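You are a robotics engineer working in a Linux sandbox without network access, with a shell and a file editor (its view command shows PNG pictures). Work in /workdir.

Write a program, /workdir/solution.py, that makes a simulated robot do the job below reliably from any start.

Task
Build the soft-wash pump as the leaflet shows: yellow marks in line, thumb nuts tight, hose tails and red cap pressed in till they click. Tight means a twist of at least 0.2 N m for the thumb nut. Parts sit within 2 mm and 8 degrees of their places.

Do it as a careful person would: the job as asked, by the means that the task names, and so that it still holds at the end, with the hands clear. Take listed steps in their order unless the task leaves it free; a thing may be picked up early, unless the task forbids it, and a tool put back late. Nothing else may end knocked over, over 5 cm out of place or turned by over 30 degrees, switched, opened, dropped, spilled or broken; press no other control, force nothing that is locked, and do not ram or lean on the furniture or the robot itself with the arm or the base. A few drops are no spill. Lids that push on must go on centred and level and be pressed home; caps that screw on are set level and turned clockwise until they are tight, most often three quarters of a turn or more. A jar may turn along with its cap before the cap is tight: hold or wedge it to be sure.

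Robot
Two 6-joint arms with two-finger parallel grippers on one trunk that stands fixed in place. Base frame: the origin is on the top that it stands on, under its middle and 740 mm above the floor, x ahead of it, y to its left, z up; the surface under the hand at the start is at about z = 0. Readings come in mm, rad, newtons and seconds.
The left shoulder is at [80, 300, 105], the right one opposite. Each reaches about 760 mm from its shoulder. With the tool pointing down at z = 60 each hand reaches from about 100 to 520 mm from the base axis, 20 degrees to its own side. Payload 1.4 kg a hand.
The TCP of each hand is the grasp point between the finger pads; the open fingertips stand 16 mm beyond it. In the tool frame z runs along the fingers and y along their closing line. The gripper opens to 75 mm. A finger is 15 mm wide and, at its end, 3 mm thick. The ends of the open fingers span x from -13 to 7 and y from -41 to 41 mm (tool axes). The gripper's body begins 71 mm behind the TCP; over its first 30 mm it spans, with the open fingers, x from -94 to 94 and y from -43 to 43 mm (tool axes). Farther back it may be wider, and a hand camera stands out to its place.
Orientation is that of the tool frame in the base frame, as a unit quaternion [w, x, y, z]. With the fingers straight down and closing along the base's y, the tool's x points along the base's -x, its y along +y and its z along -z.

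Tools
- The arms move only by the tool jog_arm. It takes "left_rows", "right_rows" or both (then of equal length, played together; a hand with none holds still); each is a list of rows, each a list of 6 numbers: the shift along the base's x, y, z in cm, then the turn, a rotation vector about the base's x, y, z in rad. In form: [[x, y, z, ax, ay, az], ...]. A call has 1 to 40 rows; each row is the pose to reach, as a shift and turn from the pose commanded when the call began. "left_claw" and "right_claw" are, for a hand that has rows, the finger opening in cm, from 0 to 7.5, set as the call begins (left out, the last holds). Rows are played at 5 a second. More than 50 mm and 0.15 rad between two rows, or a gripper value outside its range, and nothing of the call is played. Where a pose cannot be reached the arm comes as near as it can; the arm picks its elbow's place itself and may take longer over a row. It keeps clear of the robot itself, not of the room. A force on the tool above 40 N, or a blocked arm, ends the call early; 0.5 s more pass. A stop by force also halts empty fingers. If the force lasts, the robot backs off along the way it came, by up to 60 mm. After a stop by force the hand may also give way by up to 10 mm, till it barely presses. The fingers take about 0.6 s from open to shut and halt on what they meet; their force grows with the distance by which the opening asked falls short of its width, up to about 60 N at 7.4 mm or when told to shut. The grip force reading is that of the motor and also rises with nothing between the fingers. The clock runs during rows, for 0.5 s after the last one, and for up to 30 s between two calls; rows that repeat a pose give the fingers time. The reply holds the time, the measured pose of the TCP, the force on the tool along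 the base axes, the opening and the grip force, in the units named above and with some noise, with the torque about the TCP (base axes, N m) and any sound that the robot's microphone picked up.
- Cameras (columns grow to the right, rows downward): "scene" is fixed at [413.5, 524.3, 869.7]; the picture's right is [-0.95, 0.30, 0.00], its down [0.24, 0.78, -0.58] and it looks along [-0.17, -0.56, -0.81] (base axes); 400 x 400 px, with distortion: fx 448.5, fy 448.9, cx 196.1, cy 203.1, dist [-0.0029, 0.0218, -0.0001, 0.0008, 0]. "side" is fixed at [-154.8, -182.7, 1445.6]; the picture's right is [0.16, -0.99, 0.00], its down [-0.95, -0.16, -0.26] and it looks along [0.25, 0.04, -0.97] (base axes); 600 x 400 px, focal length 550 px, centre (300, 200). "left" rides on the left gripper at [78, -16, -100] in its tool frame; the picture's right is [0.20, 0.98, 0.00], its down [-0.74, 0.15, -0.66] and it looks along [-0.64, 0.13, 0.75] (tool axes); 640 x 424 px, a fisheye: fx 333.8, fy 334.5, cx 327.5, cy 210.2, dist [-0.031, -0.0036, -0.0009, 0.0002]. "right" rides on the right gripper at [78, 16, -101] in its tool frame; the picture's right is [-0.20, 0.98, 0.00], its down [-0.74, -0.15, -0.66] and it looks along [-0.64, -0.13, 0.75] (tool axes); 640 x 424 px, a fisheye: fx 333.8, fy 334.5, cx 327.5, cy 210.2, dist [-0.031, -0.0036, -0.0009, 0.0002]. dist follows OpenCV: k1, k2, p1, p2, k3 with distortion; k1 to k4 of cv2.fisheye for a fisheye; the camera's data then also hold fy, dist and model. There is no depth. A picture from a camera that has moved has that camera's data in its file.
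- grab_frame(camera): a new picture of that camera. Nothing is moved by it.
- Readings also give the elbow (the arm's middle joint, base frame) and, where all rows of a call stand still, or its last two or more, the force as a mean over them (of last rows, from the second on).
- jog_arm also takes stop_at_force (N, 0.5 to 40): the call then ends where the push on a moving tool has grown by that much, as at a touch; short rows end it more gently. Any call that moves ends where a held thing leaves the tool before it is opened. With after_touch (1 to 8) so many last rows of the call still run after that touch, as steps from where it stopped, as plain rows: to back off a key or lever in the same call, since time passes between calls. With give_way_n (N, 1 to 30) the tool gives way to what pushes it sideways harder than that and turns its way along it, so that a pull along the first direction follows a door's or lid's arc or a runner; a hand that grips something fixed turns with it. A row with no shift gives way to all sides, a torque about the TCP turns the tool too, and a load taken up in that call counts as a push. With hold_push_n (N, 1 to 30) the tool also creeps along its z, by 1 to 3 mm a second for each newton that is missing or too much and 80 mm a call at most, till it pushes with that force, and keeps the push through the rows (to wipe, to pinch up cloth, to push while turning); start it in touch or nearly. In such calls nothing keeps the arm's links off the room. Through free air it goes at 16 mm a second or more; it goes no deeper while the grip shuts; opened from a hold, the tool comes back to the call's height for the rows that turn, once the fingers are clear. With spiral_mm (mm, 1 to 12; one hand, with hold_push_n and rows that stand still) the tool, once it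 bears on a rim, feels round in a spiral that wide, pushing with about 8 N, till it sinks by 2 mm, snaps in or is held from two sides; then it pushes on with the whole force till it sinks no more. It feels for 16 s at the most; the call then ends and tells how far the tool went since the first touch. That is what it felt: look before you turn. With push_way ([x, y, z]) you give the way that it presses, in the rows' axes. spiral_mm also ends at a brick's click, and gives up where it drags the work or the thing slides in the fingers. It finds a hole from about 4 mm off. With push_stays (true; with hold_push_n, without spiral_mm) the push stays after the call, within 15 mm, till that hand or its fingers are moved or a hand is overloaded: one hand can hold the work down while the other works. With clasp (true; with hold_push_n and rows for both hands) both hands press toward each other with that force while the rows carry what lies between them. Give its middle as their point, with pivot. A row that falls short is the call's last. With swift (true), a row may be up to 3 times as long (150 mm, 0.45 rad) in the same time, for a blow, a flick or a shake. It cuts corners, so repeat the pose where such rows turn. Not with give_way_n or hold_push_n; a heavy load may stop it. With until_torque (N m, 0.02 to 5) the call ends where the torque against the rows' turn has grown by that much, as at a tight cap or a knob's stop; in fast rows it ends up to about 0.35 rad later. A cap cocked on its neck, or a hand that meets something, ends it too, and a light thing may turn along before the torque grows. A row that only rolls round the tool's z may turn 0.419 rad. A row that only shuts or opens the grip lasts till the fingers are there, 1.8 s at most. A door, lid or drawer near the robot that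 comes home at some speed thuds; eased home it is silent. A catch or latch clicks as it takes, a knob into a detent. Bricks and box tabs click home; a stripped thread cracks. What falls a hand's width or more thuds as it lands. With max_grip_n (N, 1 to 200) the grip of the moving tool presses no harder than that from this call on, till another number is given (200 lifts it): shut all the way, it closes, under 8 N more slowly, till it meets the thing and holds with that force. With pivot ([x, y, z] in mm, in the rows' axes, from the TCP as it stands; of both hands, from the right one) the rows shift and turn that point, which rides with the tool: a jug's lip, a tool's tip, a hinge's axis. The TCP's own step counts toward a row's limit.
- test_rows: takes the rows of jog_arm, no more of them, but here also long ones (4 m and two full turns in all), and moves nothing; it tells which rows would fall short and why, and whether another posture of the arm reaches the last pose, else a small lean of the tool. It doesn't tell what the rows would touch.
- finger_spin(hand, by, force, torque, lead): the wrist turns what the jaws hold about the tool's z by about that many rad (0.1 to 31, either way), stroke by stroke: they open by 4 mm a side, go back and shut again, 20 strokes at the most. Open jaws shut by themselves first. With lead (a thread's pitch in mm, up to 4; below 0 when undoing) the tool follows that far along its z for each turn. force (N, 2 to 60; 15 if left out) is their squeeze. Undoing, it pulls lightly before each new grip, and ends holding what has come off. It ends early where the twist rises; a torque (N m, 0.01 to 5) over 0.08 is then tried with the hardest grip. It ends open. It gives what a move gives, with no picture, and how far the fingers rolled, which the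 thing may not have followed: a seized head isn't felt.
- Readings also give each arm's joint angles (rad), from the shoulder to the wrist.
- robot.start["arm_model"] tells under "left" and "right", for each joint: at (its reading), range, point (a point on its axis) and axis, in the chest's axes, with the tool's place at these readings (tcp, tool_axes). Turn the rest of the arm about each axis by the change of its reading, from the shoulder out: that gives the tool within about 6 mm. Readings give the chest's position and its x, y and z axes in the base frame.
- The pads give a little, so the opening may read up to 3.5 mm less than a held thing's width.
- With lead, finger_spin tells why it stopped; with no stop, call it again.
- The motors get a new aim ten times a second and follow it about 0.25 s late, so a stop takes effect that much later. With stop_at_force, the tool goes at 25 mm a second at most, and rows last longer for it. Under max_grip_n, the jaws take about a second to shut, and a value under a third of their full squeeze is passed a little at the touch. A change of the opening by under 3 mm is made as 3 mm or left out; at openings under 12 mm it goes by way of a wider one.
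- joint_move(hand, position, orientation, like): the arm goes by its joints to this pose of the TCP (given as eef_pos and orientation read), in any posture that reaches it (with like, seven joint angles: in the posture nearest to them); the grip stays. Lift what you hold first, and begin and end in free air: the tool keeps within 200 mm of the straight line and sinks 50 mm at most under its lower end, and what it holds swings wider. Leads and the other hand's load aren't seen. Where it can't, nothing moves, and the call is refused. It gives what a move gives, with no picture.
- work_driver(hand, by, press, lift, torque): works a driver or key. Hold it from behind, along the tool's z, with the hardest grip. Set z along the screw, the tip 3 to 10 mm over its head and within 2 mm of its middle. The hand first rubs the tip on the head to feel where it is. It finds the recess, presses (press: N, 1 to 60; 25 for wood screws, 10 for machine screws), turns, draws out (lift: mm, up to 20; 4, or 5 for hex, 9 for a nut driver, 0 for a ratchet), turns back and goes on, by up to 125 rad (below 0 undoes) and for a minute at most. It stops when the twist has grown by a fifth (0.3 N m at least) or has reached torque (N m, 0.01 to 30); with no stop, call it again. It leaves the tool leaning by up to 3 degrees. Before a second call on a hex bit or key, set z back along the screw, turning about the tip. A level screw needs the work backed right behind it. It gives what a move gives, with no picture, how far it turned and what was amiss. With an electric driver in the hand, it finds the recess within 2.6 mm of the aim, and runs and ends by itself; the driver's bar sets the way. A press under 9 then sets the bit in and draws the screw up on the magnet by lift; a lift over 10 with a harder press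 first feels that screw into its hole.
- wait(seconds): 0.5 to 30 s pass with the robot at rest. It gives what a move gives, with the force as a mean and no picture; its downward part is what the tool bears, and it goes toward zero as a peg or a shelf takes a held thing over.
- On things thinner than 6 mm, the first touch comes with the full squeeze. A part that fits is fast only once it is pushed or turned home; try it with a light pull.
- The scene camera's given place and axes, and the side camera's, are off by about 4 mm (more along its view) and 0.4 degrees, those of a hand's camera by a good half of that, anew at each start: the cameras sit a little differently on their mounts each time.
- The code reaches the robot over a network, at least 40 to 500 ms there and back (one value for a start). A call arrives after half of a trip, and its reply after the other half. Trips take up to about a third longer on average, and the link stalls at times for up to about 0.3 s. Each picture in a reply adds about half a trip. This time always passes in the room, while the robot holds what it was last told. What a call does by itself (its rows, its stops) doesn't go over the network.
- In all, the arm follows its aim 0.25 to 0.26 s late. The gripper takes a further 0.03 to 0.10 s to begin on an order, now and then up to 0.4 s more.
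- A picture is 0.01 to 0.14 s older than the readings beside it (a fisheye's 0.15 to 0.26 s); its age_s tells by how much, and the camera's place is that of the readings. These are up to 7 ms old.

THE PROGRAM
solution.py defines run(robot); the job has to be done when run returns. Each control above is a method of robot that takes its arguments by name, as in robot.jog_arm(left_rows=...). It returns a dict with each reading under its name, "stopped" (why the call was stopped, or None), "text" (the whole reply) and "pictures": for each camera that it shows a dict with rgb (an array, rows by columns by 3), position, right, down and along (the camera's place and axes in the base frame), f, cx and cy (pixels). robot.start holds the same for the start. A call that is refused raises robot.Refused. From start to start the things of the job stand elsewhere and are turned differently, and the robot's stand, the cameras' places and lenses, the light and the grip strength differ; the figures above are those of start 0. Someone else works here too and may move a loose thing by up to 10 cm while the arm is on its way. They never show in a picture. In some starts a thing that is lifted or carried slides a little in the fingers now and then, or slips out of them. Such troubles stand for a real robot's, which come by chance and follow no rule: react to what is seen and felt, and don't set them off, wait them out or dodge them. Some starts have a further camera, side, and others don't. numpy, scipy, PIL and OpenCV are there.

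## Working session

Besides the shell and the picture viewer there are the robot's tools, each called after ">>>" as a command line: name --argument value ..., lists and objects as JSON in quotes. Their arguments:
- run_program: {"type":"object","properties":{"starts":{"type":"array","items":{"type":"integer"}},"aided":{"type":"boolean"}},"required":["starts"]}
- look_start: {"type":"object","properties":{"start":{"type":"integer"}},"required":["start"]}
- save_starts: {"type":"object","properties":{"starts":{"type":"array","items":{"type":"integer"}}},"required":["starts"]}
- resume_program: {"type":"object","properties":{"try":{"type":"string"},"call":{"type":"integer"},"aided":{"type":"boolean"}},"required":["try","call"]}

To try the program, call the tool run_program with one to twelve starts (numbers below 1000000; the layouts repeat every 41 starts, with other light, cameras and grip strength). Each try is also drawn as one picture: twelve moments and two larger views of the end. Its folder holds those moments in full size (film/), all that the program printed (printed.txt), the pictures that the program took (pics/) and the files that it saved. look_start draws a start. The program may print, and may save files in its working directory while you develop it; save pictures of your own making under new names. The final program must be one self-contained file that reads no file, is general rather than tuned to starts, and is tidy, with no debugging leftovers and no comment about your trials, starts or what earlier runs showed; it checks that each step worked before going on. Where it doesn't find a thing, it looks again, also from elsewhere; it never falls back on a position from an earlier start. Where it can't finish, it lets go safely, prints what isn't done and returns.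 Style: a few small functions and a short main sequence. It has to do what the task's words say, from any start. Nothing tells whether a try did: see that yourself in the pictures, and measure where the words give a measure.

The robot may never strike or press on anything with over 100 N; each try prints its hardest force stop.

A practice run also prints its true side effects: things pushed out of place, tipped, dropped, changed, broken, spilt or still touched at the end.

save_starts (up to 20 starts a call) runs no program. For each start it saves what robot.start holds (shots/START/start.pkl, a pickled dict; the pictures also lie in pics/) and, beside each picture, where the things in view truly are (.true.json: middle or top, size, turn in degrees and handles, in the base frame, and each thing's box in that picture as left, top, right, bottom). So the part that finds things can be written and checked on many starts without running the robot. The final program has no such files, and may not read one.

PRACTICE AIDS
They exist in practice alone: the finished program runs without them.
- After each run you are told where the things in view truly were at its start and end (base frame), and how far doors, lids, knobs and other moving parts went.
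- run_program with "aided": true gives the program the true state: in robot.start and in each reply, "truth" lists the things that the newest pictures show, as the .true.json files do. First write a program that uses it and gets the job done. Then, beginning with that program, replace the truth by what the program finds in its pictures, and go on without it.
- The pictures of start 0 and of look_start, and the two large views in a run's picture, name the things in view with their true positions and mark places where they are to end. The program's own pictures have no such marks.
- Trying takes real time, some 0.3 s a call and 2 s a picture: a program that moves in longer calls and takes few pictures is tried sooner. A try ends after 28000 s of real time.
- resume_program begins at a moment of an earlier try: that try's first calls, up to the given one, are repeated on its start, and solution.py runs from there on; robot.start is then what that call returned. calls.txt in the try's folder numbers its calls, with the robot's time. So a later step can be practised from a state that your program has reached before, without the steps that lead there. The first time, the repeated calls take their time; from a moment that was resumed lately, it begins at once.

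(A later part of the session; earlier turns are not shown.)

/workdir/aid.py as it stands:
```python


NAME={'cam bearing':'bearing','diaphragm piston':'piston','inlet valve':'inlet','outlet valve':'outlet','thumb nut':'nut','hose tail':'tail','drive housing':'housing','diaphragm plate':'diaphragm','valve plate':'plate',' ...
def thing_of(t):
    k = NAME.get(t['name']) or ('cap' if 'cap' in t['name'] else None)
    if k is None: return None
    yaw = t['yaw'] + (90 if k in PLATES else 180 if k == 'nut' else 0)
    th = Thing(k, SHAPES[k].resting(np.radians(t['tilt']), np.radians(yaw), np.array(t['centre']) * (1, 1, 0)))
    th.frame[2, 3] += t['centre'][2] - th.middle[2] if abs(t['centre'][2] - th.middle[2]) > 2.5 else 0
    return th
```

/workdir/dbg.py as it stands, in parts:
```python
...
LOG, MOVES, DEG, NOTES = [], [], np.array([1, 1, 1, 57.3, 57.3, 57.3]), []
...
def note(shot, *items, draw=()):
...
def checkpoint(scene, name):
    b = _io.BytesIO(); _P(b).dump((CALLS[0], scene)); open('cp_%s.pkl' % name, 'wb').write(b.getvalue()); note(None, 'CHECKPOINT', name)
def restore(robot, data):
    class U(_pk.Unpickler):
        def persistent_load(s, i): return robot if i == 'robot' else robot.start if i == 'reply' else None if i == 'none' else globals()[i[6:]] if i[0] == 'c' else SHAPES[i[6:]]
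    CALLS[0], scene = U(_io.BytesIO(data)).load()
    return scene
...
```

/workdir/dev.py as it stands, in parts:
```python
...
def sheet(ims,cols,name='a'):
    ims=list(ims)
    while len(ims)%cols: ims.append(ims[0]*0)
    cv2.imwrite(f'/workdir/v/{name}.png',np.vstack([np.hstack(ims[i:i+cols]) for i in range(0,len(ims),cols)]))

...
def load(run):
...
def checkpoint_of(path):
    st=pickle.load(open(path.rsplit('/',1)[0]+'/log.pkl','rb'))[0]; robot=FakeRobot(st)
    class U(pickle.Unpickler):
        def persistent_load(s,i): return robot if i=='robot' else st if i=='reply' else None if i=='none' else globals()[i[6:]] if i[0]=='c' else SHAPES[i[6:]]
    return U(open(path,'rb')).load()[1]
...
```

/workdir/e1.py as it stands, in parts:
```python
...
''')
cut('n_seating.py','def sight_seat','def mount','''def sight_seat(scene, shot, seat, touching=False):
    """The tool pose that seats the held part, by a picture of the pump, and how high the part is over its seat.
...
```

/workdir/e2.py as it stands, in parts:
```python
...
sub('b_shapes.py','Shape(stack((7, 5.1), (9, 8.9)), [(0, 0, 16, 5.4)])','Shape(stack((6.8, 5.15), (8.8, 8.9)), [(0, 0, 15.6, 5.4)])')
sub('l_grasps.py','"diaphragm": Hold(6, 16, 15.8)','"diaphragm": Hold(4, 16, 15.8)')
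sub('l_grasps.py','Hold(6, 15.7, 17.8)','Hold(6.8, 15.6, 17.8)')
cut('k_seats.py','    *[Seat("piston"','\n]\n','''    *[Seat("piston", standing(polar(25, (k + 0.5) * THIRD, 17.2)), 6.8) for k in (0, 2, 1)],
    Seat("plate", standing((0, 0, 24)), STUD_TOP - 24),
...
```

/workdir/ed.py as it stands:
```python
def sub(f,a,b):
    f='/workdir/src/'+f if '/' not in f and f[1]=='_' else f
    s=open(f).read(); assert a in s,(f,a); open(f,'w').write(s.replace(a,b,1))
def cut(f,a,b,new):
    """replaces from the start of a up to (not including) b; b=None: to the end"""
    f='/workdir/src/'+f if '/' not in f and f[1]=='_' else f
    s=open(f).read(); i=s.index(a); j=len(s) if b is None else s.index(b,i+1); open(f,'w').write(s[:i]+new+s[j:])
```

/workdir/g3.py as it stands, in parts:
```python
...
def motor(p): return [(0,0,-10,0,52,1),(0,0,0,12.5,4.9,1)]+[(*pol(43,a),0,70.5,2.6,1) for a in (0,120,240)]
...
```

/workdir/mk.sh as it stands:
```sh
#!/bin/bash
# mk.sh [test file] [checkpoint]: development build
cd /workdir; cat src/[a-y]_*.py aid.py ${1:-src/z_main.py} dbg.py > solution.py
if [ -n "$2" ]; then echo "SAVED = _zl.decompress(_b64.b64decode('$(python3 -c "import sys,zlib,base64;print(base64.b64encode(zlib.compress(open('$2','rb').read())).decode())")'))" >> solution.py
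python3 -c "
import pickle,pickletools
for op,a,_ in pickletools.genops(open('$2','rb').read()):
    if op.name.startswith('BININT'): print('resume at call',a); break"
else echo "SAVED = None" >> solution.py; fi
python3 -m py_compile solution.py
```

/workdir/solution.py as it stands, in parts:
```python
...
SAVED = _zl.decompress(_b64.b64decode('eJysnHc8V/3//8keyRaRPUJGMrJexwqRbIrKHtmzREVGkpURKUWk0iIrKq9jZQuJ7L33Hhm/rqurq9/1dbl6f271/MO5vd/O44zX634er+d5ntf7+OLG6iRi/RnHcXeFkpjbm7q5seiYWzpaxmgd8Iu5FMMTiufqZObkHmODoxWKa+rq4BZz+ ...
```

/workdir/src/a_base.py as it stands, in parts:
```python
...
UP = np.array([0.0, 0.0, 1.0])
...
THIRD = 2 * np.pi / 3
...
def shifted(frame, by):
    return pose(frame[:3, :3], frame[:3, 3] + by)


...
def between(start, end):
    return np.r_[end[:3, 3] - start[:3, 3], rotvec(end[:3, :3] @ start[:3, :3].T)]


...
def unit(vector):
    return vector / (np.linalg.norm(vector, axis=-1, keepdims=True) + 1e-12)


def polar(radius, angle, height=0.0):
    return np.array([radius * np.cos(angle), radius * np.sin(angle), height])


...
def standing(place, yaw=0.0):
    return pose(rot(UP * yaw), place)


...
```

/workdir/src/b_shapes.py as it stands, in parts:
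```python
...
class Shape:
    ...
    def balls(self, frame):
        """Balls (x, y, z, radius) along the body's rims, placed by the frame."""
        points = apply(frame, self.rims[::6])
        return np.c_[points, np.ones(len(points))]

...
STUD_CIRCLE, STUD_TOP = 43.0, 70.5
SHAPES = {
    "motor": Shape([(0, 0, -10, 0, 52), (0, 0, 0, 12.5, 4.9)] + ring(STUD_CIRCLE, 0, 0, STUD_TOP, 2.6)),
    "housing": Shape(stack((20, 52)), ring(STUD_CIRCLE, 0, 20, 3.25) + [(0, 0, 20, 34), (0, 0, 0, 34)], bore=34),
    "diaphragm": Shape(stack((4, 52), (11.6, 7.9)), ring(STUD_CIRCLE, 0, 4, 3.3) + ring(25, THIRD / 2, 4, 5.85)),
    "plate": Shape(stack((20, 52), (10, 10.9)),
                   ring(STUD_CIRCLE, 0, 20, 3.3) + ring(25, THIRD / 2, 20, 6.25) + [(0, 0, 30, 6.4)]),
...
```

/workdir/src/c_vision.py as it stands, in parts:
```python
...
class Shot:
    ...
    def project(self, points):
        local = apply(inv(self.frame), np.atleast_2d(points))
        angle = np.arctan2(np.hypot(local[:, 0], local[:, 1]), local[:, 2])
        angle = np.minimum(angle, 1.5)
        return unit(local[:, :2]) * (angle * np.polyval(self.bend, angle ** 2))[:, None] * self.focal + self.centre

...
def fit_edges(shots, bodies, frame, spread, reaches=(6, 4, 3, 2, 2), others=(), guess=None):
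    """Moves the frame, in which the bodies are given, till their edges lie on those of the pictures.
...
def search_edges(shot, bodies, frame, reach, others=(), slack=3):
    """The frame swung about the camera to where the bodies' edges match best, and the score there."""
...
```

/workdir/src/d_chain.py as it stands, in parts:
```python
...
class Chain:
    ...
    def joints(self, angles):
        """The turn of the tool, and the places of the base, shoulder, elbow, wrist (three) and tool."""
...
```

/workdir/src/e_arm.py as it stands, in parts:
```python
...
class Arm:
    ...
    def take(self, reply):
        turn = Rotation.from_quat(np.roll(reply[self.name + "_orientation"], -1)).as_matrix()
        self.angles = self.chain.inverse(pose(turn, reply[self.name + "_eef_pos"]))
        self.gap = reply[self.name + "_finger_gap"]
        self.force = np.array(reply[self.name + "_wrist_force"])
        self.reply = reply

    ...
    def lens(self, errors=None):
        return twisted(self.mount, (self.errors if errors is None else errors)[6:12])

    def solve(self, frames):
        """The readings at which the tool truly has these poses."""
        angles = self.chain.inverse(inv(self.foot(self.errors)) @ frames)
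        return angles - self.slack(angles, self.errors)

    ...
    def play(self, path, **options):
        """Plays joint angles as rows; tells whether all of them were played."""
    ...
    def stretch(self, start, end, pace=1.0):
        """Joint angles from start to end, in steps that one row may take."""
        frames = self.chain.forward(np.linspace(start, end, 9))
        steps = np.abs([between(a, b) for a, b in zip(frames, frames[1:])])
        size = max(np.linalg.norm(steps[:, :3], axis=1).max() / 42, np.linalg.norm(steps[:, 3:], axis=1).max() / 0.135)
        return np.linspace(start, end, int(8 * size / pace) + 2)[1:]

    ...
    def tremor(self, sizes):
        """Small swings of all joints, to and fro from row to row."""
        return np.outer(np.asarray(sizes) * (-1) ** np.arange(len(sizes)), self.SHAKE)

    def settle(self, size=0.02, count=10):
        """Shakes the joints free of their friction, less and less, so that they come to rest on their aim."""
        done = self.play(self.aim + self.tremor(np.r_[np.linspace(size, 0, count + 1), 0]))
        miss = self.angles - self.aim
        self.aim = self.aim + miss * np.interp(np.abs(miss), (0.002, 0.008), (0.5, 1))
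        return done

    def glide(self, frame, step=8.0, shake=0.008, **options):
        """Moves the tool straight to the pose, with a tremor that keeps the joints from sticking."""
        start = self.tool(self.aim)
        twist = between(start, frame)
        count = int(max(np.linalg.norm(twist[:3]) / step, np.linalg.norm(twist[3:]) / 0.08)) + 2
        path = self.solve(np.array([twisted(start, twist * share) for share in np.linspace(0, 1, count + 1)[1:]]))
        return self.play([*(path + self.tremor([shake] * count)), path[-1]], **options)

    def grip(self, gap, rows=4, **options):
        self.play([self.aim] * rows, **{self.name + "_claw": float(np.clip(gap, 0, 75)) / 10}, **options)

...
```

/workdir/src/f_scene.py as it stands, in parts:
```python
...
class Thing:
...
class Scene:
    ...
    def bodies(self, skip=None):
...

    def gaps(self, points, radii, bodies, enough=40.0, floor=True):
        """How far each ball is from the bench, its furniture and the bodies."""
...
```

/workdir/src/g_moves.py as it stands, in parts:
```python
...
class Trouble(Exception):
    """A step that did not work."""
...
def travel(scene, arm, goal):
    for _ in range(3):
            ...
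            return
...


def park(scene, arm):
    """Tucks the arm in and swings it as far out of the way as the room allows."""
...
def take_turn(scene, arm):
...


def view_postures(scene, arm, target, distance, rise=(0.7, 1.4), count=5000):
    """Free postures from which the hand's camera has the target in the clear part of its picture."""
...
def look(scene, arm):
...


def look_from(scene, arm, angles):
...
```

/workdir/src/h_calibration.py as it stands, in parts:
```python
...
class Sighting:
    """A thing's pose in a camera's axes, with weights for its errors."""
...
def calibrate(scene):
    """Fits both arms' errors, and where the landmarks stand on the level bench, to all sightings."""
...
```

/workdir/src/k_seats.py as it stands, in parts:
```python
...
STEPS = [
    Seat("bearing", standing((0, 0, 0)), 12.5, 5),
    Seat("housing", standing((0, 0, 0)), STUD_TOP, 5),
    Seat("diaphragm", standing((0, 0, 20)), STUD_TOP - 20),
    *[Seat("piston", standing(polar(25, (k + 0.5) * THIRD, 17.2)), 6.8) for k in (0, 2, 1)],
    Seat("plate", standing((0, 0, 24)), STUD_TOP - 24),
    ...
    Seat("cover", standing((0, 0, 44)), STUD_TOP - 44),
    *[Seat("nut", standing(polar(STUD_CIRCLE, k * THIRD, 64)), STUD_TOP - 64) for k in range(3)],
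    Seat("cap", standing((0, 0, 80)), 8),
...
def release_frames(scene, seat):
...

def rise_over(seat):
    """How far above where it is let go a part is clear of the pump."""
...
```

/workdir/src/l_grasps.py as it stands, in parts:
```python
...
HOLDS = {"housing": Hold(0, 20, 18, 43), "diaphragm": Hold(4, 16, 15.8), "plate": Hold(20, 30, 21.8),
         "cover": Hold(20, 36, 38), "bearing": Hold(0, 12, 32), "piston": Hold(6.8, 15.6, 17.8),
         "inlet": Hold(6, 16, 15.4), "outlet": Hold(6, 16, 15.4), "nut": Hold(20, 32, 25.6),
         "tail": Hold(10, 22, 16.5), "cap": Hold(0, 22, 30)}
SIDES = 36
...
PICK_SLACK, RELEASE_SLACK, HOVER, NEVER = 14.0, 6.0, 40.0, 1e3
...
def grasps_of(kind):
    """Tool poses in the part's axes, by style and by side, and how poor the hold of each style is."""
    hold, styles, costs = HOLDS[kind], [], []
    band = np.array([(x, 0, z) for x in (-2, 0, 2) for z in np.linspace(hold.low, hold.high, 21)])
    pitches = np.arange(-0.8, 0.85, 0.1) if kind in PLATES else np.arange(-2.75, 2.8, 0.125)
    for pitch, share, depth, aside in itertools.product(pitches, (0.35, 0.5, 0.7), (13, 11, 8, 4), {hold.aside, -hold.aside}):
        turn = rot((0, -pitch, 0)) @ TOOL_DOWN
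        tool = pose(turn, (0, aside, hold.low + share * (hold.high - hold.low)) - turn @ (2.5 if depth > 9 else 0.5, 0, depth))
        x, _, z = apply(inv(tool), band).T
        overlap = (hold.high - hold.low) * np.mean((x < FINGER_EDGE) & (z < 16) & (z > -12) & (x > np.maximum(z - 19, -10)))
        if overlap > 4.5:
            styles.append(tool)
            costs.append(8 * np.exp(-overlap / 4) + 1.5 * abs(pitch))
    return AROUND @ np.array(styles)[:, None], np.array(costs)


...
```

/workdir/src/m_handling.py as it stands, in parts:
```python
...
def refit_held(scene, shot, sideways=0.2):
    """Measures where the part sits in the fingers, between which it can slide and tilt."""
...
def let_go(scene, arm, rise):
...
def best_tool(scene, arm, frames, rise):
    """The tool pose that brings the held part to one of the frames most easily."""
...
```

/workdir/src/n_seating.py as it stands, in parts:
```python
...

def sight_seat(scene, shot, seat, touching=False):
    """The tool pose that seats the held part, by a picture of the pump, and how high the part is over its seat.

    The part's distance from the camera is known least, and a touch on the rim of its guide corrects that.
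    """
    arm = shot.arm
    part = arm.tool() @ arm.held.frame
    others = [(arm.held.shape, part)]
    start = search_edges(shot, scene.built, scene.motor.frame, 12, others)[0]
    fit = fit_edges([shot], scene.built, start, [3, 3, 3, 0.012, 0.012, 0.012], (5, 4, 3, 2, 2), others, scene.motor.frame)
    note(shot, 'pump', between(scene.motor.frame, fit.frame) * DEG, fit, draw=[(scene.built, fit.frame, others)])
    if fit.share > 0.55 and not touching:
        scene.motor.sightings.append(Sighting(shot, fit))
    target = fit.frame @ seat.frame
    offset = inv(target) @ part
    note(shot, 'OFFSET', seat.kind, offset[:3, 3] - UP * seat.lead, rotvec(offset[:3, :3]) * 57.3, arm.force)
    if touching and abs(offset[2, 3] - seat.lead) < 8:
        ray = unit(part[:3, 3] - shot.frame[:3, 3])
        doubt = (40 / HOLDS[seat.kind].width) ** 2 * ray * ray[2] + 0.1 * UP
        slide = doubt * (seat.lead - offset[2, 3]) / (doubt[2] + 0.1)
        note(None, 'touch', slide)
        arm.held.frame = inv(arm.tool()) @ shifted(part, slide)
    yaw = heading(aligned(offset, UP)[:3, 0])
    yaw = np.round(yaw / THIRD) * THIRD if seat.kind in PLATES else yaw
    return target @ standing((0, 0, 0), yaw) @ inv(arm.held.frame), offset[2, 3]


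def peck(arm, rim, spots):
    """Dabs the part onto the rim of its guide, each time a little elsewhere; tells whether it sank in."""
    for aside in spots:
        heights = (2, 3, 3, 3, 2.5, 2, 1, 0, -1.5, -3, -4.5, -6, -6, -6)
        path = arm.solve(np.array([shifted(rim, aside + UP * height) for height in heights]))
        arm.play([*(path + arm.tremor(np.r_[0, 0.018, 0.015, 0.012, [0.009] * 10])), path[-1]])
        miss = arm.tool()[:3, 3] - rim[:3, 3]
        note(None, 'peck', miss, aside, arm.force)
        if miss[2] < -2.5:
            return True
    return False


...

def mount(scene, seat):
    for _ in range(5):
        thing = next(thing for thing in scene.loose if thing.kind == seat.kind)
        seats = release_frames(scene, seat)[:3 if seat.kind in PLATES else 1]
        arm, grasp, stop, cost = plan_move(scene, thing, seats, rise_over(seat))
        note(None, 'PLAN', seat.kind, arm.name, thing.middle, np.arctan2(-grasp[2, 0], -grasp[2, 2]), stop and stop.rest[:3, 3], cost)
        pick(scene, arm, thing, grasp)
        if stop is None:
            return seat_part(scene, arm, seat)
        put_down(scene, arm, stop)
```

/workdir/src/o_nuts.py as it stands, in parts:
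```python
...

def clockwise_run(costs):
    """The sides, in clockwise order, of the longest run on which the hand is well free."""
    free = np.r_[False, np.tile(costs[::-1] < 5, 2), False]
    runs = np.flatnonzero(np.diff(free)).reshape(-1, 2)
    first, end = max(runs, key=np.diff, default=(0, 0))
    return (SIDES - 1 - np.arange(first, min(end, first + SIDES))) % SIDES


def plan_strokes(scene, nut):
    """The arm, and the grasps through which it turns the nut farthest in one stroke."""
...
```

```bash
cd /workdir && cat > e3.py <<'E'
from ed import *
sub('k_seats.py','standing(polar(STUD_CIRCLE, k * THIRD, 64)), STUD_TOP - 64)','standing(polar(STUD_CIRCLE, k * THIRD, 68)), STUD_TOP - 68, 0)')
cut('n_seating.py','def sight_seat','    target = fit','''def sight_pump(scene, shot):
    """The pose of the pump in a picture from close by."""
    arm = shot.arm
    others = [(arm.held.shape, arm.tool() @ arm.held.frame)] if arm.held else []
    start = search_edges(shot, scene.built, scene.motor.frame, 12, others)[0]
    fit = fit_edges([shot], scene.built, start, [3, 3, 3, 0.012, 0.012, 0.012], (5, 4, 3, 2, 2), others, scene.motor.frame)
    note(shot, 'pump', between(scene.motor.frame, fit.frame) * DEG, fit, draw=[(scene.built, fit.frame, others)])
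    return fit


def sight_seat(scene, shot, seat, touching=False):
    """The tool pose that seats the held part, by a picture of the pump, and how high the part is over its seat.

    The part's distance from the camera is known least, and a touch on the rim of its guide corrects that.
    """
    arm, fit = shot.arm, sight_pump(scene, shot)
    part = arm.tool() @ arm.held.frame
    if fit.share > 0.55 and not touching:
        scene.motor.sightings.append(Sighting(shot, fit))
''')
cut('n_seating.py','def peck','def mount','''def peck(arm, rim, spots, depth):
    """Dabs the part onto the rim of its guide, each time a little elsewhere; tells whether it sank that deep."""
    for aside in spots:
        heights = (2, 3, 3, 3, 2.5, 2, 1, 0, -1.5, -3, -4.5, -6, -6, -6)
        path = arm.solve(np.array([shifted(rim, aside + UP * height) for height in heights]))
        arm.play([*(path + arm.tremor(np.r_[0, 0.018, 0.015, 0.012, [0.009] * 10])), path[-1]])
        miss = arm.tool()[:3, 3] - rim[:3, 3]
        note(None, 'peck', miss, aside, arm.force)
        if miss[2] < -depth:
            return True
    return False


def sink(arm, tool, beyond=5.0):
    """Lowers the tool by short steps to beyond the pose, for as long as it follows."""
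    for _ in range(12):
        height = arm.tool()[2, 3] - tool[2, 3]
        arm.glide(shifted(tool, UP * max(height - 12, -beyond)), 3)
        if height - 12 < -beyond or arm.tool()[2, 3] - tool[2, 3] > height - 2:
            return


def insert(scene, arm, seat):
    """Brings the held part over its seat and lowers it into or onto its guide."""
    rise = rise_over(seat)
    tool = best_tool(scene, arm, release_frames(scene, seat), rise)
    shot = look_from(scene, arm, arm.solve(shifted(tool, UP * rise)))
    refit_held(scene, shot)
    tool = sight_seat(scene, shot, seat)[0]
    arm.glide(shifted(tool, UP * (seat.lead + 5)))
    arm.settle()
    shot = look(scene, arm)
    tool = sight_seat(scene, shot, seat)[0]
    checkpoint(scene, 'hover%d' % len(scene.built))
    back = unit((shot.frame[:3, 3] - tool[:3, 3]) * (1, 1, 0))
    across = np.cross(UP, back)
    if seat.lead < 5:
        peck(arm, shifted(tool, UP * seat.lead), [3 * across], 0)
        tool = sight_seat(scene, look(scene, arm), seat, touching=True)[0]
    spots = iter([(0.7 + 0.6 * np.sqrt(k) * np.cos(2.4 * k)) * back + 0.35 * np.sqrt(k) * np.sin(2.4 * k) * across for k in range(40)])
    for tries in (1, 3, 5, 7, 9):
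        if peck(arm, shifted(tool, UP * seat.lead), itertools.islice(spots, tries), min(2.5, 0.55 * seat.lead)):
            sink(arm, tool)
            if sight_seat(scene, look(scene, arm), seat)[1] < min(seat.slide + 4, 0.45 * seat.lead):
                return
        tool = sight_seat(scene, look(scene, arm), seat, touching=True)[0]
    raise Trouble(f"the {seat.kind} did not go in")


def seat_part(scene, arm, seat):
    insert(scene, arm, seat)
    let_go(scene, arm, rise_over(seat) + 5)
    if seat.kind == "nut":
        checkpoint(scene, 'nut%d' % len(scene.built))
        return tighten(scene, seat)
    scene.built.append((SHAPES[seat.kind], seat.frame))
    note(look(scene, arm), 'done', seat.kind, draw=[(scene.built, scene.motor.frame, [])])
    calibrate(scene)


''')
sub('o_nuts.py','costs[::-1] < 5','costs[::-1] < 3')
sub('o_nuts.py','def clockwise_run','''NUT_PITCH, NUT_TRAVEL = 1.0, 6.0


def clockwise_run''')
open('src/o_nuts.py','a').write('''

def stroke(arm, nut, grasps):
    """Grips the nut, turns it clockwise, opens and swings back; gives the twist at the end of the turn."""
    path = arm.solve(nut @ grasps)
    path = np.vstack([path[0]] + [arm.stretch(a, b) for a, b in zip(path[:-1:2], path[2::2])])
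    turned_all = arm.play([path[0]] * 4 + [*path, path[-1], path[-1]], **{arm.name + "_claw": 0})
    twist, gap = arm.reply[arm.name + "_moment"][2], arm.gap
    note(None, 'stroke', len(path), twist, gap, arm.force)
    arm.play([arm.aim] * 4 + [*path[::-1], path[0]], **{arm.name + "_claw": (HOLDS["nut"].width + PICK_SLACK) / 10})
    if not turned_all or abs(gap - HOLDS["nut"].width) > 4:
        raise Trouble("the fingers did not turn the nut")
    return twist


def tighten(scene, seat):
    """Screws down the nut that stands on its stud, till it resists so much that the fingers slide on it."""
    arm, grasps = plan_strokes(scene, scene.motor.frame @ shifted(seat.frame, -UP * NUT_TRAVEL))
    grasps = grasps[:(len(grasps) - 1) // 2 * 2 + 1]
    note(None, 'strokes', arm.name, len(grasps), np.arctan2(-grasps[0][2, 0], -grasps[0][2, 2]), grasps[0][:3, 3])
    scene.built.append((SHAPES["nut"], seat.frame))
    take_turn(scene, arm)
    arm.grip(HOLDS["nut"].width + PICK_SLACK, rows=1)
    shot = look_from(scene, arm, arm.solve(shifted(scene.motor.frame @ seat.frame @ grasps[0], UP * 25)))
    nut = sight_pump(scene, shot).frame @ seat.frame
    arm.glide(nut @ grasps[0])
    arm.settle()
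    twists, sinking = [], NUT_PITCH * (len(grasps) - 1) / SIDES
    while len(twists) < 5 or min(twists[-2:]) < np.median(twists) + 0.18:
        if len(twists) * sinking > 1.6 * NUT_TRAVEL:
            raise Trouble("the nut did not get tight")
        twists.append(stroke(arm, shifted(nut, -UP * min(NUT_TRAVEL, len(twists) * sinking)), grasps))
    arm.glide(shifted(arm.tool(arm.aim), UP * 30))
    scene.built[-1] = (SHAPES["nut"], shifted(seat.frame, -UP * NUT_TRAVEL))
    note(look(scene, arm), 'done', 'nut', draw=[(scene.built, scene.motor.frame, [])])
''')
sub('l_grasps.py','1.5 * abs(pitch))','1.5 * abs(pitch) + 4 * max(0, pitch - 1.1))')
E
python3 e3.py; cat > t2.py <<'E'


def run(robot):
    scene = restore(robot, SAVED)
    arm = scene.arms[0]; arm.aim = arm.angles; arm.take(robot.start); arm.aim = arm.angles
    scene.built[-1] = (SHAPES['nut'], shifted(STEPS[12].frame, -UP * 6))
    arm.glide(shifted(arm.tool(), UP * 30)); arm.settle()
    scene.loose += [Thing('cap', standing((224, 221, 0))), thing_of(dict(name='hose tail', centre=[102, -15, 8], yaw=-141, tilt=98))]
    for k in (13, 14):
        mount(scene, STEPS[k]); checkpoint(scene, k + 1)
    for k in range(4):
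        q = view_postures(scene, arm, np.array([224, 221, 12.]), (110, 150), (0.5, 1.3))[0]
        note(look_from(scene, arm, q), 'cap', draw=[(scene.loose[-2].body, scene.loose[-2].frame, [])])
    checkpoint(scene, 'cap')
E
./mk.sh t2.py runs/022_start4/cp_ready.pkl; tail -1 runs/023_start4/calls.txt
```

```text
resume at call 516
714 1390.8 s jog_arm
```

>>> resume_program --try "023_start4" --call 714 --aided true

```text
start 4: the program ran to its end; ended at 2082 s after 186 calls; force stops 0; side effects: sw motor tipped; picture: runs/024_start4/film.png
truly, at the start (base frame, mm): cam bearing middle [243.0, 98.0, 6.0], turned -16.0 degrees; drive housing middle [197.0, 423.0, 10.0], turned 74.0 degrees; diaphragm plate middle [375.0, 534.0, 8.0], turned 111.0 degrees; diaphragm piston middle [472.0, 50.0, 8.0], turned -144.0 degrees; inlet valve middle [306.0, 92.0, 8.0], turned 155.0 degrees; diaphragm piston middle [143.0, 223.0, 8.0], turned 22.0 degrees; inlet valve middle [228.0, -142.0, 8.0], turned 132.0 degrees; diaphragm piston middle [252.0, 272.0, 8.0], turned 180.0 degrees; inlet valve middle [183.0, 83.0, 8.0], turned 35.0 degrees; valve plate middle [360.0, 381.0, 15.0], turned -103.0 degrees; outlet valve middle [343.0, -183.0, 8.0], turned -44.0 degrees; pump cover middle [601.0, 462.0, 22.0], turned 92.0 degrees; thumb nut middle [497.0, -125.0, 13.0], turned -162.0 degrees; thumb nut middle [166.0, 173.0, 13.0], turned 41.0 degrees; thumb nut middle [102.0, 115.0, 13.0], turned -70.0 degrees; hose tail middle [465.0, 116.0, 8.0], turned -128.0 degrees
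truly, at the end (base frame, mm): drive housing middle [352.0, 301.0, 54.0], turned 77.0 degrees; diaphragm plate middle [352.0, 319.0, 53.0], turned 0.0 degrees; valve plate middle [351.0, 330.0, 53.0], turned 79.0 degrees; pump cover middle [350.0, 357.0, 51.0], turned 90.0 degrees; thumb nut middle [392.0, 371.0, 51.0], turned 180.0 degrees; thumb nut middle [328.0, 366.0, 14.0], turned -164.0 degrees; thumb nut middle [328.0, 370.0, 88.0], turned -177.0 degrees; hose tail middle [465.0, 116.0, 8.0], turned -128.0 degrees; hose tail middle [102.0, -15.0, 8.0], turned -141.0 degrees; pressure cap middle [224.0, 221.0, 12.0], turned -57.0 degrees; pump motor middle [353.0, 279.0, 56.0], turned 86.0 degrees; pump leaflet middle [608.0, 157.0, 133.0], turned -88.0 degrees
```

```bash
cd /workdir; cut -c1-150 runs/024_start4/notes.txt | sed 's/  */ /g' | grep -v "pump\|locate\|miss" | awk '/ stroke /{printf "%s/%s ", $4,$5; next}{print}'
```

```text
c519 PLAN nut left [166. 173. 12.8] 1.25 None 3.23
c530 gap 24.80 25.60 52.90
c532 #3 held [-0.1 0.2 -0.1 -0. 0. 0.1] sh 0.67/110 sh 0.67/110
c532 best tool 0.02
c535 #4 held [ 0. 0.1 -0. 0.1 -0.1 -0.2] sh 0.72/110 sh 0.72/110
c535 #4 OFFSET nut [-2.9 1.4 4.2] [ 0.1 0.3 -19.5] [-0.8 0.2 -0.5]
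c538 #5 OFFSET nut [ 0.2 -0.4 3.5] [ 0. 0.3 -19.5] [ 0.1 0. -0.4]
c538 CHECKPOINT hover14
c539 peck [-0.3 -4. 0.3] [-0.6 -2.9 0. ] [-0.4 -1. 0.1]
c540 #6 OFFSET nut [ 0.2 -5.4 0.9] [ -0.2 -1.5 -20.2] [-0.4 -1. 0.1]
c540 touch [-1.1 0.3 -0.5]
c541 peck [-0.8 -0.1 -0.4] [-0.7 0.2 0. ] [-0.9 -1.5 0.2]
c542 #7 OFFSET nut [ 0.5 -0.4 -0.4] [ 0. -1.2 -20.9] [-0.9 -1.5 0.2]
c542 touch [ 0.5 -0.1 0.2]
c543 peck [-0.4 -0.8 -2.7] [-0.3 -0.2 0. ] [1.3 0. 1.6]
c545 #8 OFFSET nut [-0.1 0.3 -2.5] [ -0.2 -1. -20.3] [-0.4 -0.6 0.4]
c547 CHECKPOINT nut14
c547 strokes left 11 0.75 [-3.9 -3.3 34.6]
0.05/24.50 0.02/24.50 0.04/24.50 0.08/24.50 0.08/24.50 0.05/24.50 0.06/24.50 0.05/24.50 0.01/24.50 0.09/24.50 0.04/24.50 0.07/24.50 0.06/24.50 0.07/24.50 0.05/24.50 0.06/24.50 0.07/24.50 0.07/24.50 0.08/24.50 0.06/24.50 0.10/24.50 0.15/24.50 0.28/24.50 0.30/24.50 c603 #10 done nut
c603 CHECKPOINT 14
c604 PLAN nut right [102. 115. 12.8] 1.75 None 6.23
c619 gap 24.50 25.60 53.30
c621 #14 held [-0.2 0.2 -0.1 -0. 0.2 -0.1] sh 0.73/111 sh 0.73/111
c621 best tool 0.04
c624 #15 held [-0.1 -0. 0. 0. 0.1 0. ] sh 0.77/94 sh 0.77/94
c624 #15 OFFSET nut [0.2 0.3 2.6] [-0.3 0.6 50.7] [ 1. 1. -0.1]
c627 #16 OFFSET nut [-0.9 -0.8 1.9] [-0.2 0.3 50.4] [-1.1 0.2 -0.1]
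c627 CHECKPOINT hover15
c628 peck [ 2.7 -2.2 1. ] [ 2.3 -2. 0. ] [ 0. -0.2 2.1]
c629 #17 OFFSET nut [ 3.1 -1.7 1.8] [ 0.5 -0.5 50.6] [ 0. -0.2 2.1]
c629 touch [-1.3 -1.5 -1.6]
c630 peck [-0.4 -0.4 -2.4] [-0.5 -0.5 0. ] [ 0.1 -0.8 1. ]
c632 #18 OFFSET nut [-1.3 -0.1 -3. ] [ 0.2 -0.3 50.6] [-0.6 -1.7 1.6]
c634 CHECKPOINT nut15
c634 strokes left 13 0.75 [-4.9 -2.8 34. ]
0.03/24.50 0.07/24.50 0.09/24.50 0.05/24.50 0.00/24.50 0.08/24.50 0.02/24.50 0.07/24.50 0.07/24.50 0.02/24.50 0.05/24.50 0.04/24.50 -0.02/24.50 0.07/24.50 0.02/24.50 0.03/24.50 0.07/24.50 -0.01/24.50 0.30/24.50 0.22/24.50 0.29/24.50 0.26/24.50 c687 #20 done nut
c687 CHECKPOINT 15
c689 ! the left forearm leant on something, up to 26 N
c690 ! the left forearm leant on something, up to 25 N
c691 #21 cap
c692 ! the left forearm leant on something, up to 13 N
c695 #22 cap
c698 #23 cap
c699 ! left hand out of reach, approached as far as the arm can: row 8 (row 8: the arm can't take that pose from this posture; short by 4.0 mm and 0
c702 #24 cap
c702 CHECKPOINT cap
```

View /workdir/runs/024_start4/film.png

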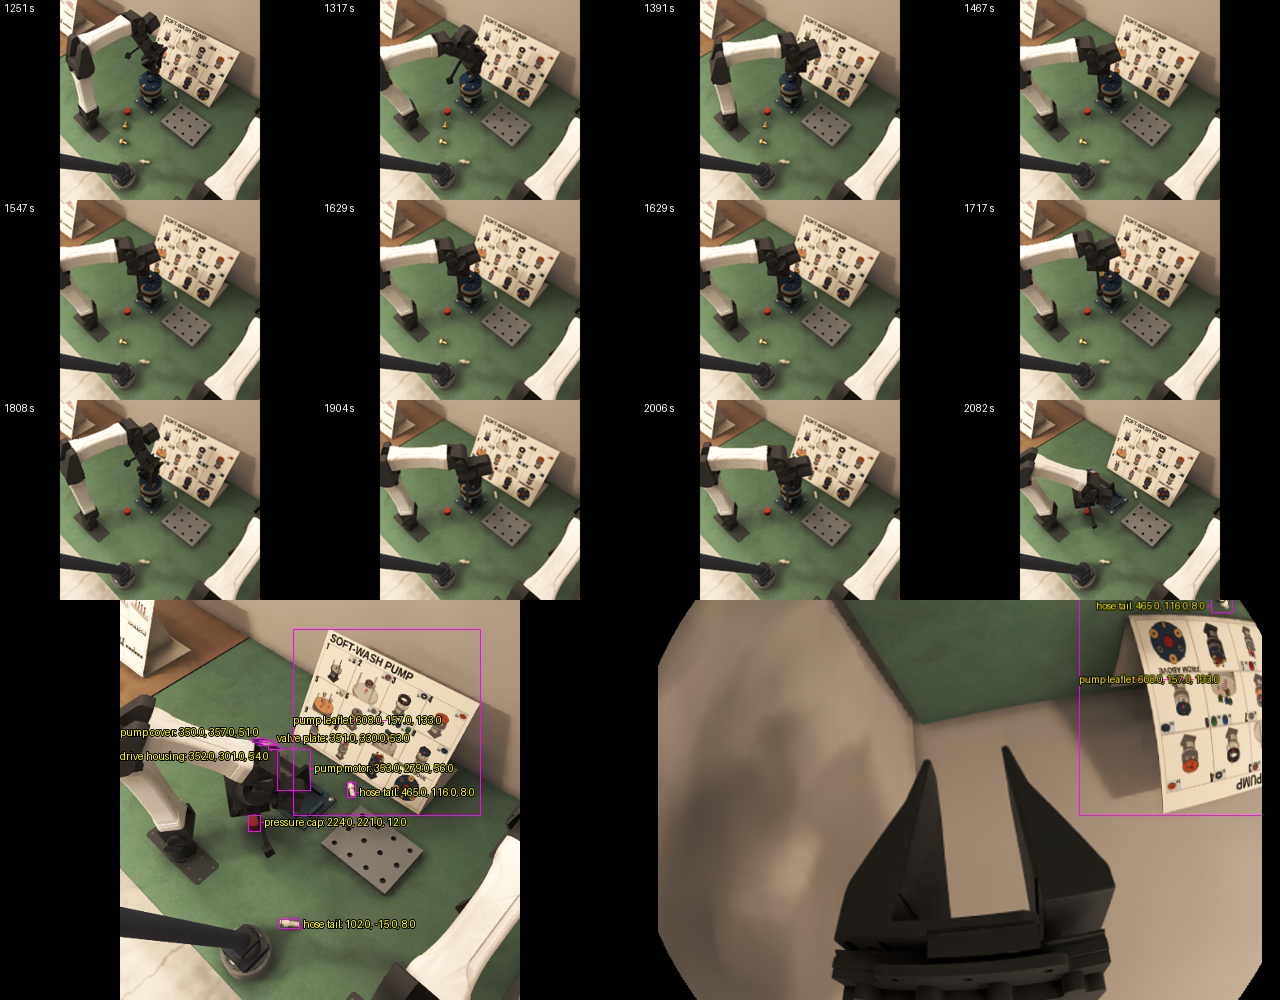

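```bash
cd /workdir && cat > q10.py <<'E'
from dev import *
sc=checkpoint_of('runs/024_start4/cp_15.pkl'); M=pickle.load(open('runs/024_start4/log.pkl','rb'))[2]
for m in M:
    if m['c'] not in (688,689,690): continue
    arm=sc.arms[m['h']=='right']; P=m['path']
    pts,r=arm.balls(P,39); g=sc.gaps(pts,r,sc.bodies())
    print(m['c'],m['h'],m['force'],m['q'],m['q']-P[-1]); 
    for q,gg in list(zip(P,g))[::3]: print('  ',q,gg[:-7].min().round(),gg[-7:].round())
print(arm.chain.joints(P[-1])[1])
E
python3 q10.py; ls runs/024_start4/film
```

```text
689 left [-8.9  1.1 10.9] [-0.08 -0.13  2.19  1.48  0.72  1.85] [ 0.01 -0.09 -0.05  0.09 -0.01  0.01]
   [-0.73 -0.01  1.46  1.39 -0.69 -1.18] 28.0 [40. 40. 40. 40. 40. 40. 40.]
   [-0.67 -0.18  1.4   1.32 -0.61 -1.14] 40.0 [40. 40. 40. 40. 40. 40. 40.]
   [-0.65 -0.24  1.38  1.29 -0.56 -1.08] 40.0 [40. 40. 40. 40. 40. 40. 40.]
   [-0.65 -0.26  1.46  1.31 -0.49 -0.79] 40.0 [40. 40. 40. 40. 40. 40. 40.]
   [-0.65 -0.28  1.54  1.33 -0.42 -0.46] 40.0 [40. 40. 40. 40. 40. 40. 40.]
   [-0.65 -0.3   1.63  1.34 -0.34 -0.12] 40.0 [40. 40. 40. 40. 40. 40. 40.]
   [-0.65 -0.31  1.71  1.36 -0.26  0.21] 40.0 [40. 40. 40. 40. 40. 40. 40.]
   [-0.65 -0.33  1.8   1.38 -0.18  0.54] 40.0 [40. 40. 40. 40. 40. 40. 40.]
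   [-0.65 -0.35  1.88  1.4  -0.11  0.87] 40.0 [40. 40. 40. 40. 40. 40. 40.]
   [-0.65 -0.37  1.97  1.41 -0.03  1.2 ] 40.0 [40. 40. 40. 40. 40. 40. 40.]
   [-0.66 -0.39  2.06  1.43  0.05  1.54] 40.0 [40. 40. 40. 40. 40. 40. 40.]
   [-0.66 -0.41  2.14  1.45  0.13  1.87] 40.0 [40. 40. 40. 40. 40. 40. 40.]
   [-0.63 -0.4   2.17  1.45  0.18  1.97] 40.0 [40. 40. 40. 40. 40. 40. 40.]
   [-0.47 -0.29  2.19  1.43  0.35  1.93] 40.0 [40. 40. 40. 40. 40. 40. 40.]
   [-0.28 -0.16  2.22  1.41  0.54  1.88] 40.0 [40. 40. 40. 40. 40. 40. 40.]
   [-0.12 -0.05  2.24  1.39  0.71  1.84] 29.0 [40. 40. 33. 40. 40. 40. 40.]
690 left [-3.9  1.9  5.6] [-0.07 -0.09  2.21  1.44  0.73  1.84] [ 0.02 -0.05 -0.03  0.05 -0.    0.01]
   [-0.08 -0.02  2.23  1.41  0.75  1.85] 28.0 [40. 40. 33. 40. 40. 40. 40.]
   [-0.1  -0.04  2.25  1.38  0.73  1.83] 26.0 [40. 40. 34. 40. 40. 40. 40.]
   [-0.09 -0.04  2.24  1.39  0.73  1.84] 28.0 [40. 40. 34. 40. 40. 40. 40.]
[[ 59.9  300.     0.  ]
 [ 79.81 298.14 105.1 ]
 [ 70.4  299.02 368.94]
 [302.37 277.37 272.25]
 [269.93 280.39 205.78]
 [269.93 280.39 205.78]
 [206.35 205.97  64.36]]
00_1251s.png
01_1317s.png
02_1391s.png
03_1467s.png
04_1547s.png
05_1629s.png
06_1629s.png
07_1717s.png
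08_1808s.png
09_1904s.png
10_2006s.png
11_2082s.png
```

```bash
cd /workdir && python3 show.py 024_start4 19 20 21 22 -s 1 -n 2; python3 - <<'E'
import pickle
L=pickle.load(open('/workdir/runs/024_start4/log.pkl','rb'))[1]; print(len(L))
for n in range(19,25):
    t=L[n]['truth']; t=t['things'] if isinstance(t,dict) else t
    print(n,L[n]['angles'].round(2),[(x['name'],x['centre'],x['tilt']) for x in t if x['name'] in ('pump cover','pump motor','drive housing')])
E
grep "leant" runs/024_start4/notes.txt; tail -22 runs/024_start4/calls.txt | head -12
```

```text
25
19 [-0.75  0.04  1.46  1.43 -0.72 -1.22] [('drive housing', [355.0, 185.0, 112.0], 0), ('pump cover', [355.0, 186.0, 168.0], 0), ('pump motor', [355.0, 185.0, 90.0], 0)]
20 [-0.74  0.01  1.48  1.4  -0.7  -1.18] [('drive housing', [355.0, 185.0, 112.0], 0), ('pump cover', [355.0, 186.0, 168.0], 0), ('pump motor', [355.0, 185.0, 90.0], 0)]
21 [-0.07 -0.09  2.21  1.44  0.73  1.84] [('drive housing', [367.0, 229.0, 122.0], 26), ('pump cover', [373.0, 253.0, 172.0], 26), ('pump motor', [364.0, 219.0, 102.0], 26)]
22 [ 0.37 -0.52  2.71  0.63  0.49 -0.76] [('drive housing', [352.0, 301.0, 54.0], 93), ('pump cover', [350.0, 357.0, 51.0], 93), ('pump motor', [353.0, 279.0, 56.0], 93)]
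23 [-0.05 -0.49  2.5   0.86 -0.   -1.07] [('drive housing', [352.0, 301.0, 54.0], 93), ('pump cover', [350.0, 357.0, 51.0], 93), ('pump motor', [353.0, 279.0, 56.0], 93)]
24 [-0.74 -0.12  2.24  1.38 -0.63 -1.87] [('drive housing', [352.0, 301.0, 54.0], 93), ('pump cover', [350.0, 357.0, 51.0], 93), ('pump motor', [353.0, 279.0, 56.0], 93)]
c689   ! the left forearm leant on something, up to 26 N
c690   ! the left forearm leant on something, up to 25 N
c692   ! the left forearm leant on something, up to 13 N
879 2017.7 s jog_arm
880 2023.4 s jog_arm
881 2029.0 s jog_arm
882 2034.8 s jog_arm
883 2040.4 s jog_arm
884 2042.1 s jog_arm
885 2042.2 s grab_frame
886 2051.7 s jog_arm
887 2053.8 s jog_arm
888 2056.2 s jog_arm
889 2056.2 s grab_frame
890 2065.9 s jog_arm
```

View /workdir/v/a.png

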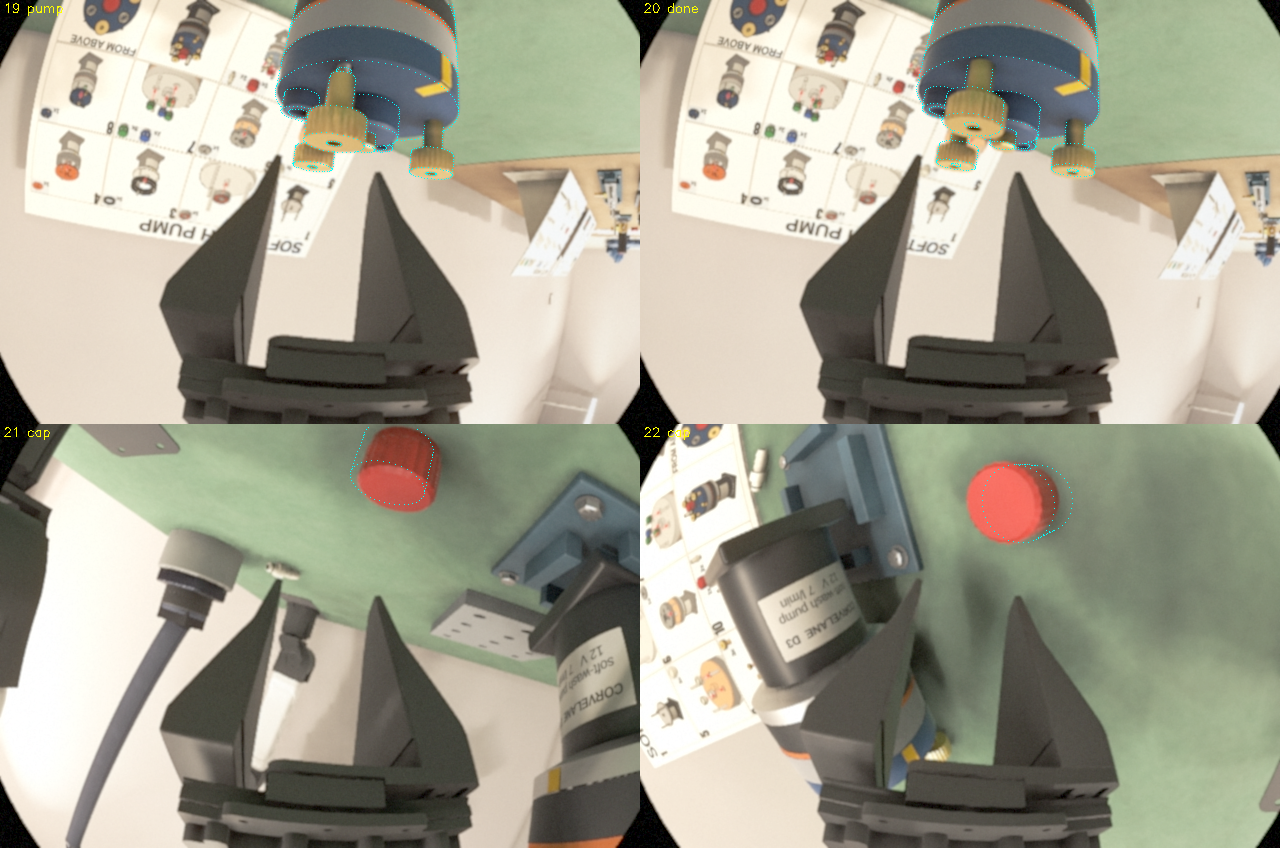

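```bash
cd /workdir && cat > t2.py <<'E'


def run(robot):
    scene = restore(robot, SAVED)
    L, R = scene.arms
    L.grip(30); R.grip(0)
    for qL in ([-0.3, 0.0, 1.45, 0.0, 0, 0], [-0.3, 0.0, 1.3, 1.4, 0, 1.5], [-0.9, 0.0, 1.3, 0.7, 0.9, 0]):
        travel(scene, L, np.array(qL)); L.settle()
        target = L.chain.joints(L.angles)[1][4]
        qs = view_postures(scene, R, target, (270, 400), (-0.9, 0.9), 40000)
        if not len(qs): continue
        d = unit(target - (R.tool(qs) @ R.lens())[:, :3, 3])
        for k in {int(np.argmax(d @ w)) for w in (np.array([0.3, 0.95, 0]), np.array([-1, 0.3, 0]), np.array([0, 0.3, 1]))}:
            s = look_from(scene, R, qs[k]); LOG[s.n]['others'] = L.angles
        park(scene, R)
E
./mk.sh t2.py runs/020_start13/cp_0.pkl
```

```text
resume at call 113
```

>>> resume_program --try "020_start13" --call 113

```text
start 13: the program ran to its end; ended at 445 s after 40 calls; force stops 0; side effects: none; picture: runs/025_start13/film.png
truly, at the start (base frame, mm): cam bearing middle [243.0, -21.0, 6.0], turned -88.0 degrees; drive housing middle [129.0, 80.0, 10.0], turned 82.0 degrees; diaphragm plate middle [288.0, 305.0, 8.0], turned 83.0 degrees; diaphragm piston middle [132.0, -147.0, 8.0], turned -6.0 degrees; inlet valve middle [232.0, -68.0, 8.0], turned -40.0 degrees; diaphragm piston middle [126.0, -28.0, 8.0], turned 46.0 degrees; inlet valve middle [182.0, -104.0, 8.0], turned -100.0 degrees; diaphragm piston middle [488.0, -348.0, 8.0], turned 75.0 degrees; inlet valve middle [468.0, -24.0, 8.0], turned 143.0 degrees; valve plate middle [448.0, 200.0, 15.0], turned 100.0 degrees; outlet valve middle [515.0, -256.0, 8.0], turned -49.0 degrees; pump cover middle [453.0, 345.0, 22.0],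 turned -6.0 degrees; thumb nut middle [447.0, -427.0, 13.0], turned 50.0 degrees; thumb nut middle [492.0, -144.0, 13.0], turned 156.0 degrees; thumb nut middle [287.0, 66.0, 13.0], turned -21.0 degrees; hose tail middle [241.0, -256.0, 8.0], turned -144.0 degrees
truly, at the end (base frame, mm): cam bearing middle [243.0, -21.0, 6.0], turned -88.0 degrees; drive housing middle [129.0, 80.0, 10.0], turned 82.0 degrees; diaphragm plate middle [288.0, 305.0, 8.0], turned 83.0 degrees; diaphragm piston middle [132.0, -147.0, 8.0], turned -6.0 degrees; inlet valve middle [232.0, -68.0, 8.0], turned -40.0 degrees; diaphragm piston middle [126.0, -28.0, 8.0], turned 46.0 degrees; inlet valve middle [182.0, -104.0, 8.0], turned -100.0 degrees; diaphragm piston middle [488.0, -348.0, 8.0], turned 75.0 degrees; inlet valve middle [468.0, -24.0, 8.0], turned 143.0 degrees; valve plate middle [448.0, 200.0, 15.0], turned 100.0 degrees; outlet valve middle [515.0, -256.0, 8.0], turned -49.0 degrees; pump cover middle [453.0, 345.0, 22.0], turned -6.0 degrees; thumb nut middle [447.0, -427.0, 13.0], turned 50.0 degrees; thumb nut middle [492.0, -144.0, 13.0], turned 156.0 degrees; thumb nut middle [287.0, 66.0, 13.0], turned -21.0 degrees; hose tail middle [241.0, -256.0, 8.0], turned -144.0 degrees
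```

```bash
cd /workdir && cat > q11.py <<'E'
from dev import *
arms,L=load(sys.argv[1]); sc=checkpoint_of('runs/020_start13/cp_0.pkl'); a=sc.arms[0]; ims=[]
for n in range(len(L)):
    sh=L[n]; im=(255*(sh.rgb[:,:,::-1].clip(0,255)/255.)**0.5).astype(np.uint8).copy()
    pts,r=a.balls(sh.e['others'],30); eye=sh.frame[:3,3]
    for p,rr in zip(pts,r):
        if rr<7: continue
        d=unit(p-eye); u=unit(np.cross(d,UP)); v=np.cross(d,u); t=np.linspace(0,6.283,30)[:,None]
        cv2.polylines(im,[sh.project(p+rr*(np.cos(t)*u+np.sin(t)*v)).round().astype(np.int32)],True,(255,255,0) if rr>15 else (0,200,255),1)
    ims.append(im[:300,100:560])
sheet(ims,3)
E
python3 q11.py 025_start13; cat runs/025_start13/notes.txt
```

```text
Traceback (most recent call last):
  File "/workdir/q11.py", line 2, in <module>
    arms,L=load(sys.argv[1]); sc=checkpoint_of('runs/020_start13/cp_0.pkl'); a=sc.arms[0]; ims=[]
           ~~~~^^^^^^^^^^^^^
  File "/workdir/dev.py", line 23, in load
    arms={h:Arm(FakeRobot(st),h) for h in HANDS}
            ~~~^^^^^^^^^^^^^^^^^
  File "<string>", line 499, in __init__
KeyError: 'right'
```

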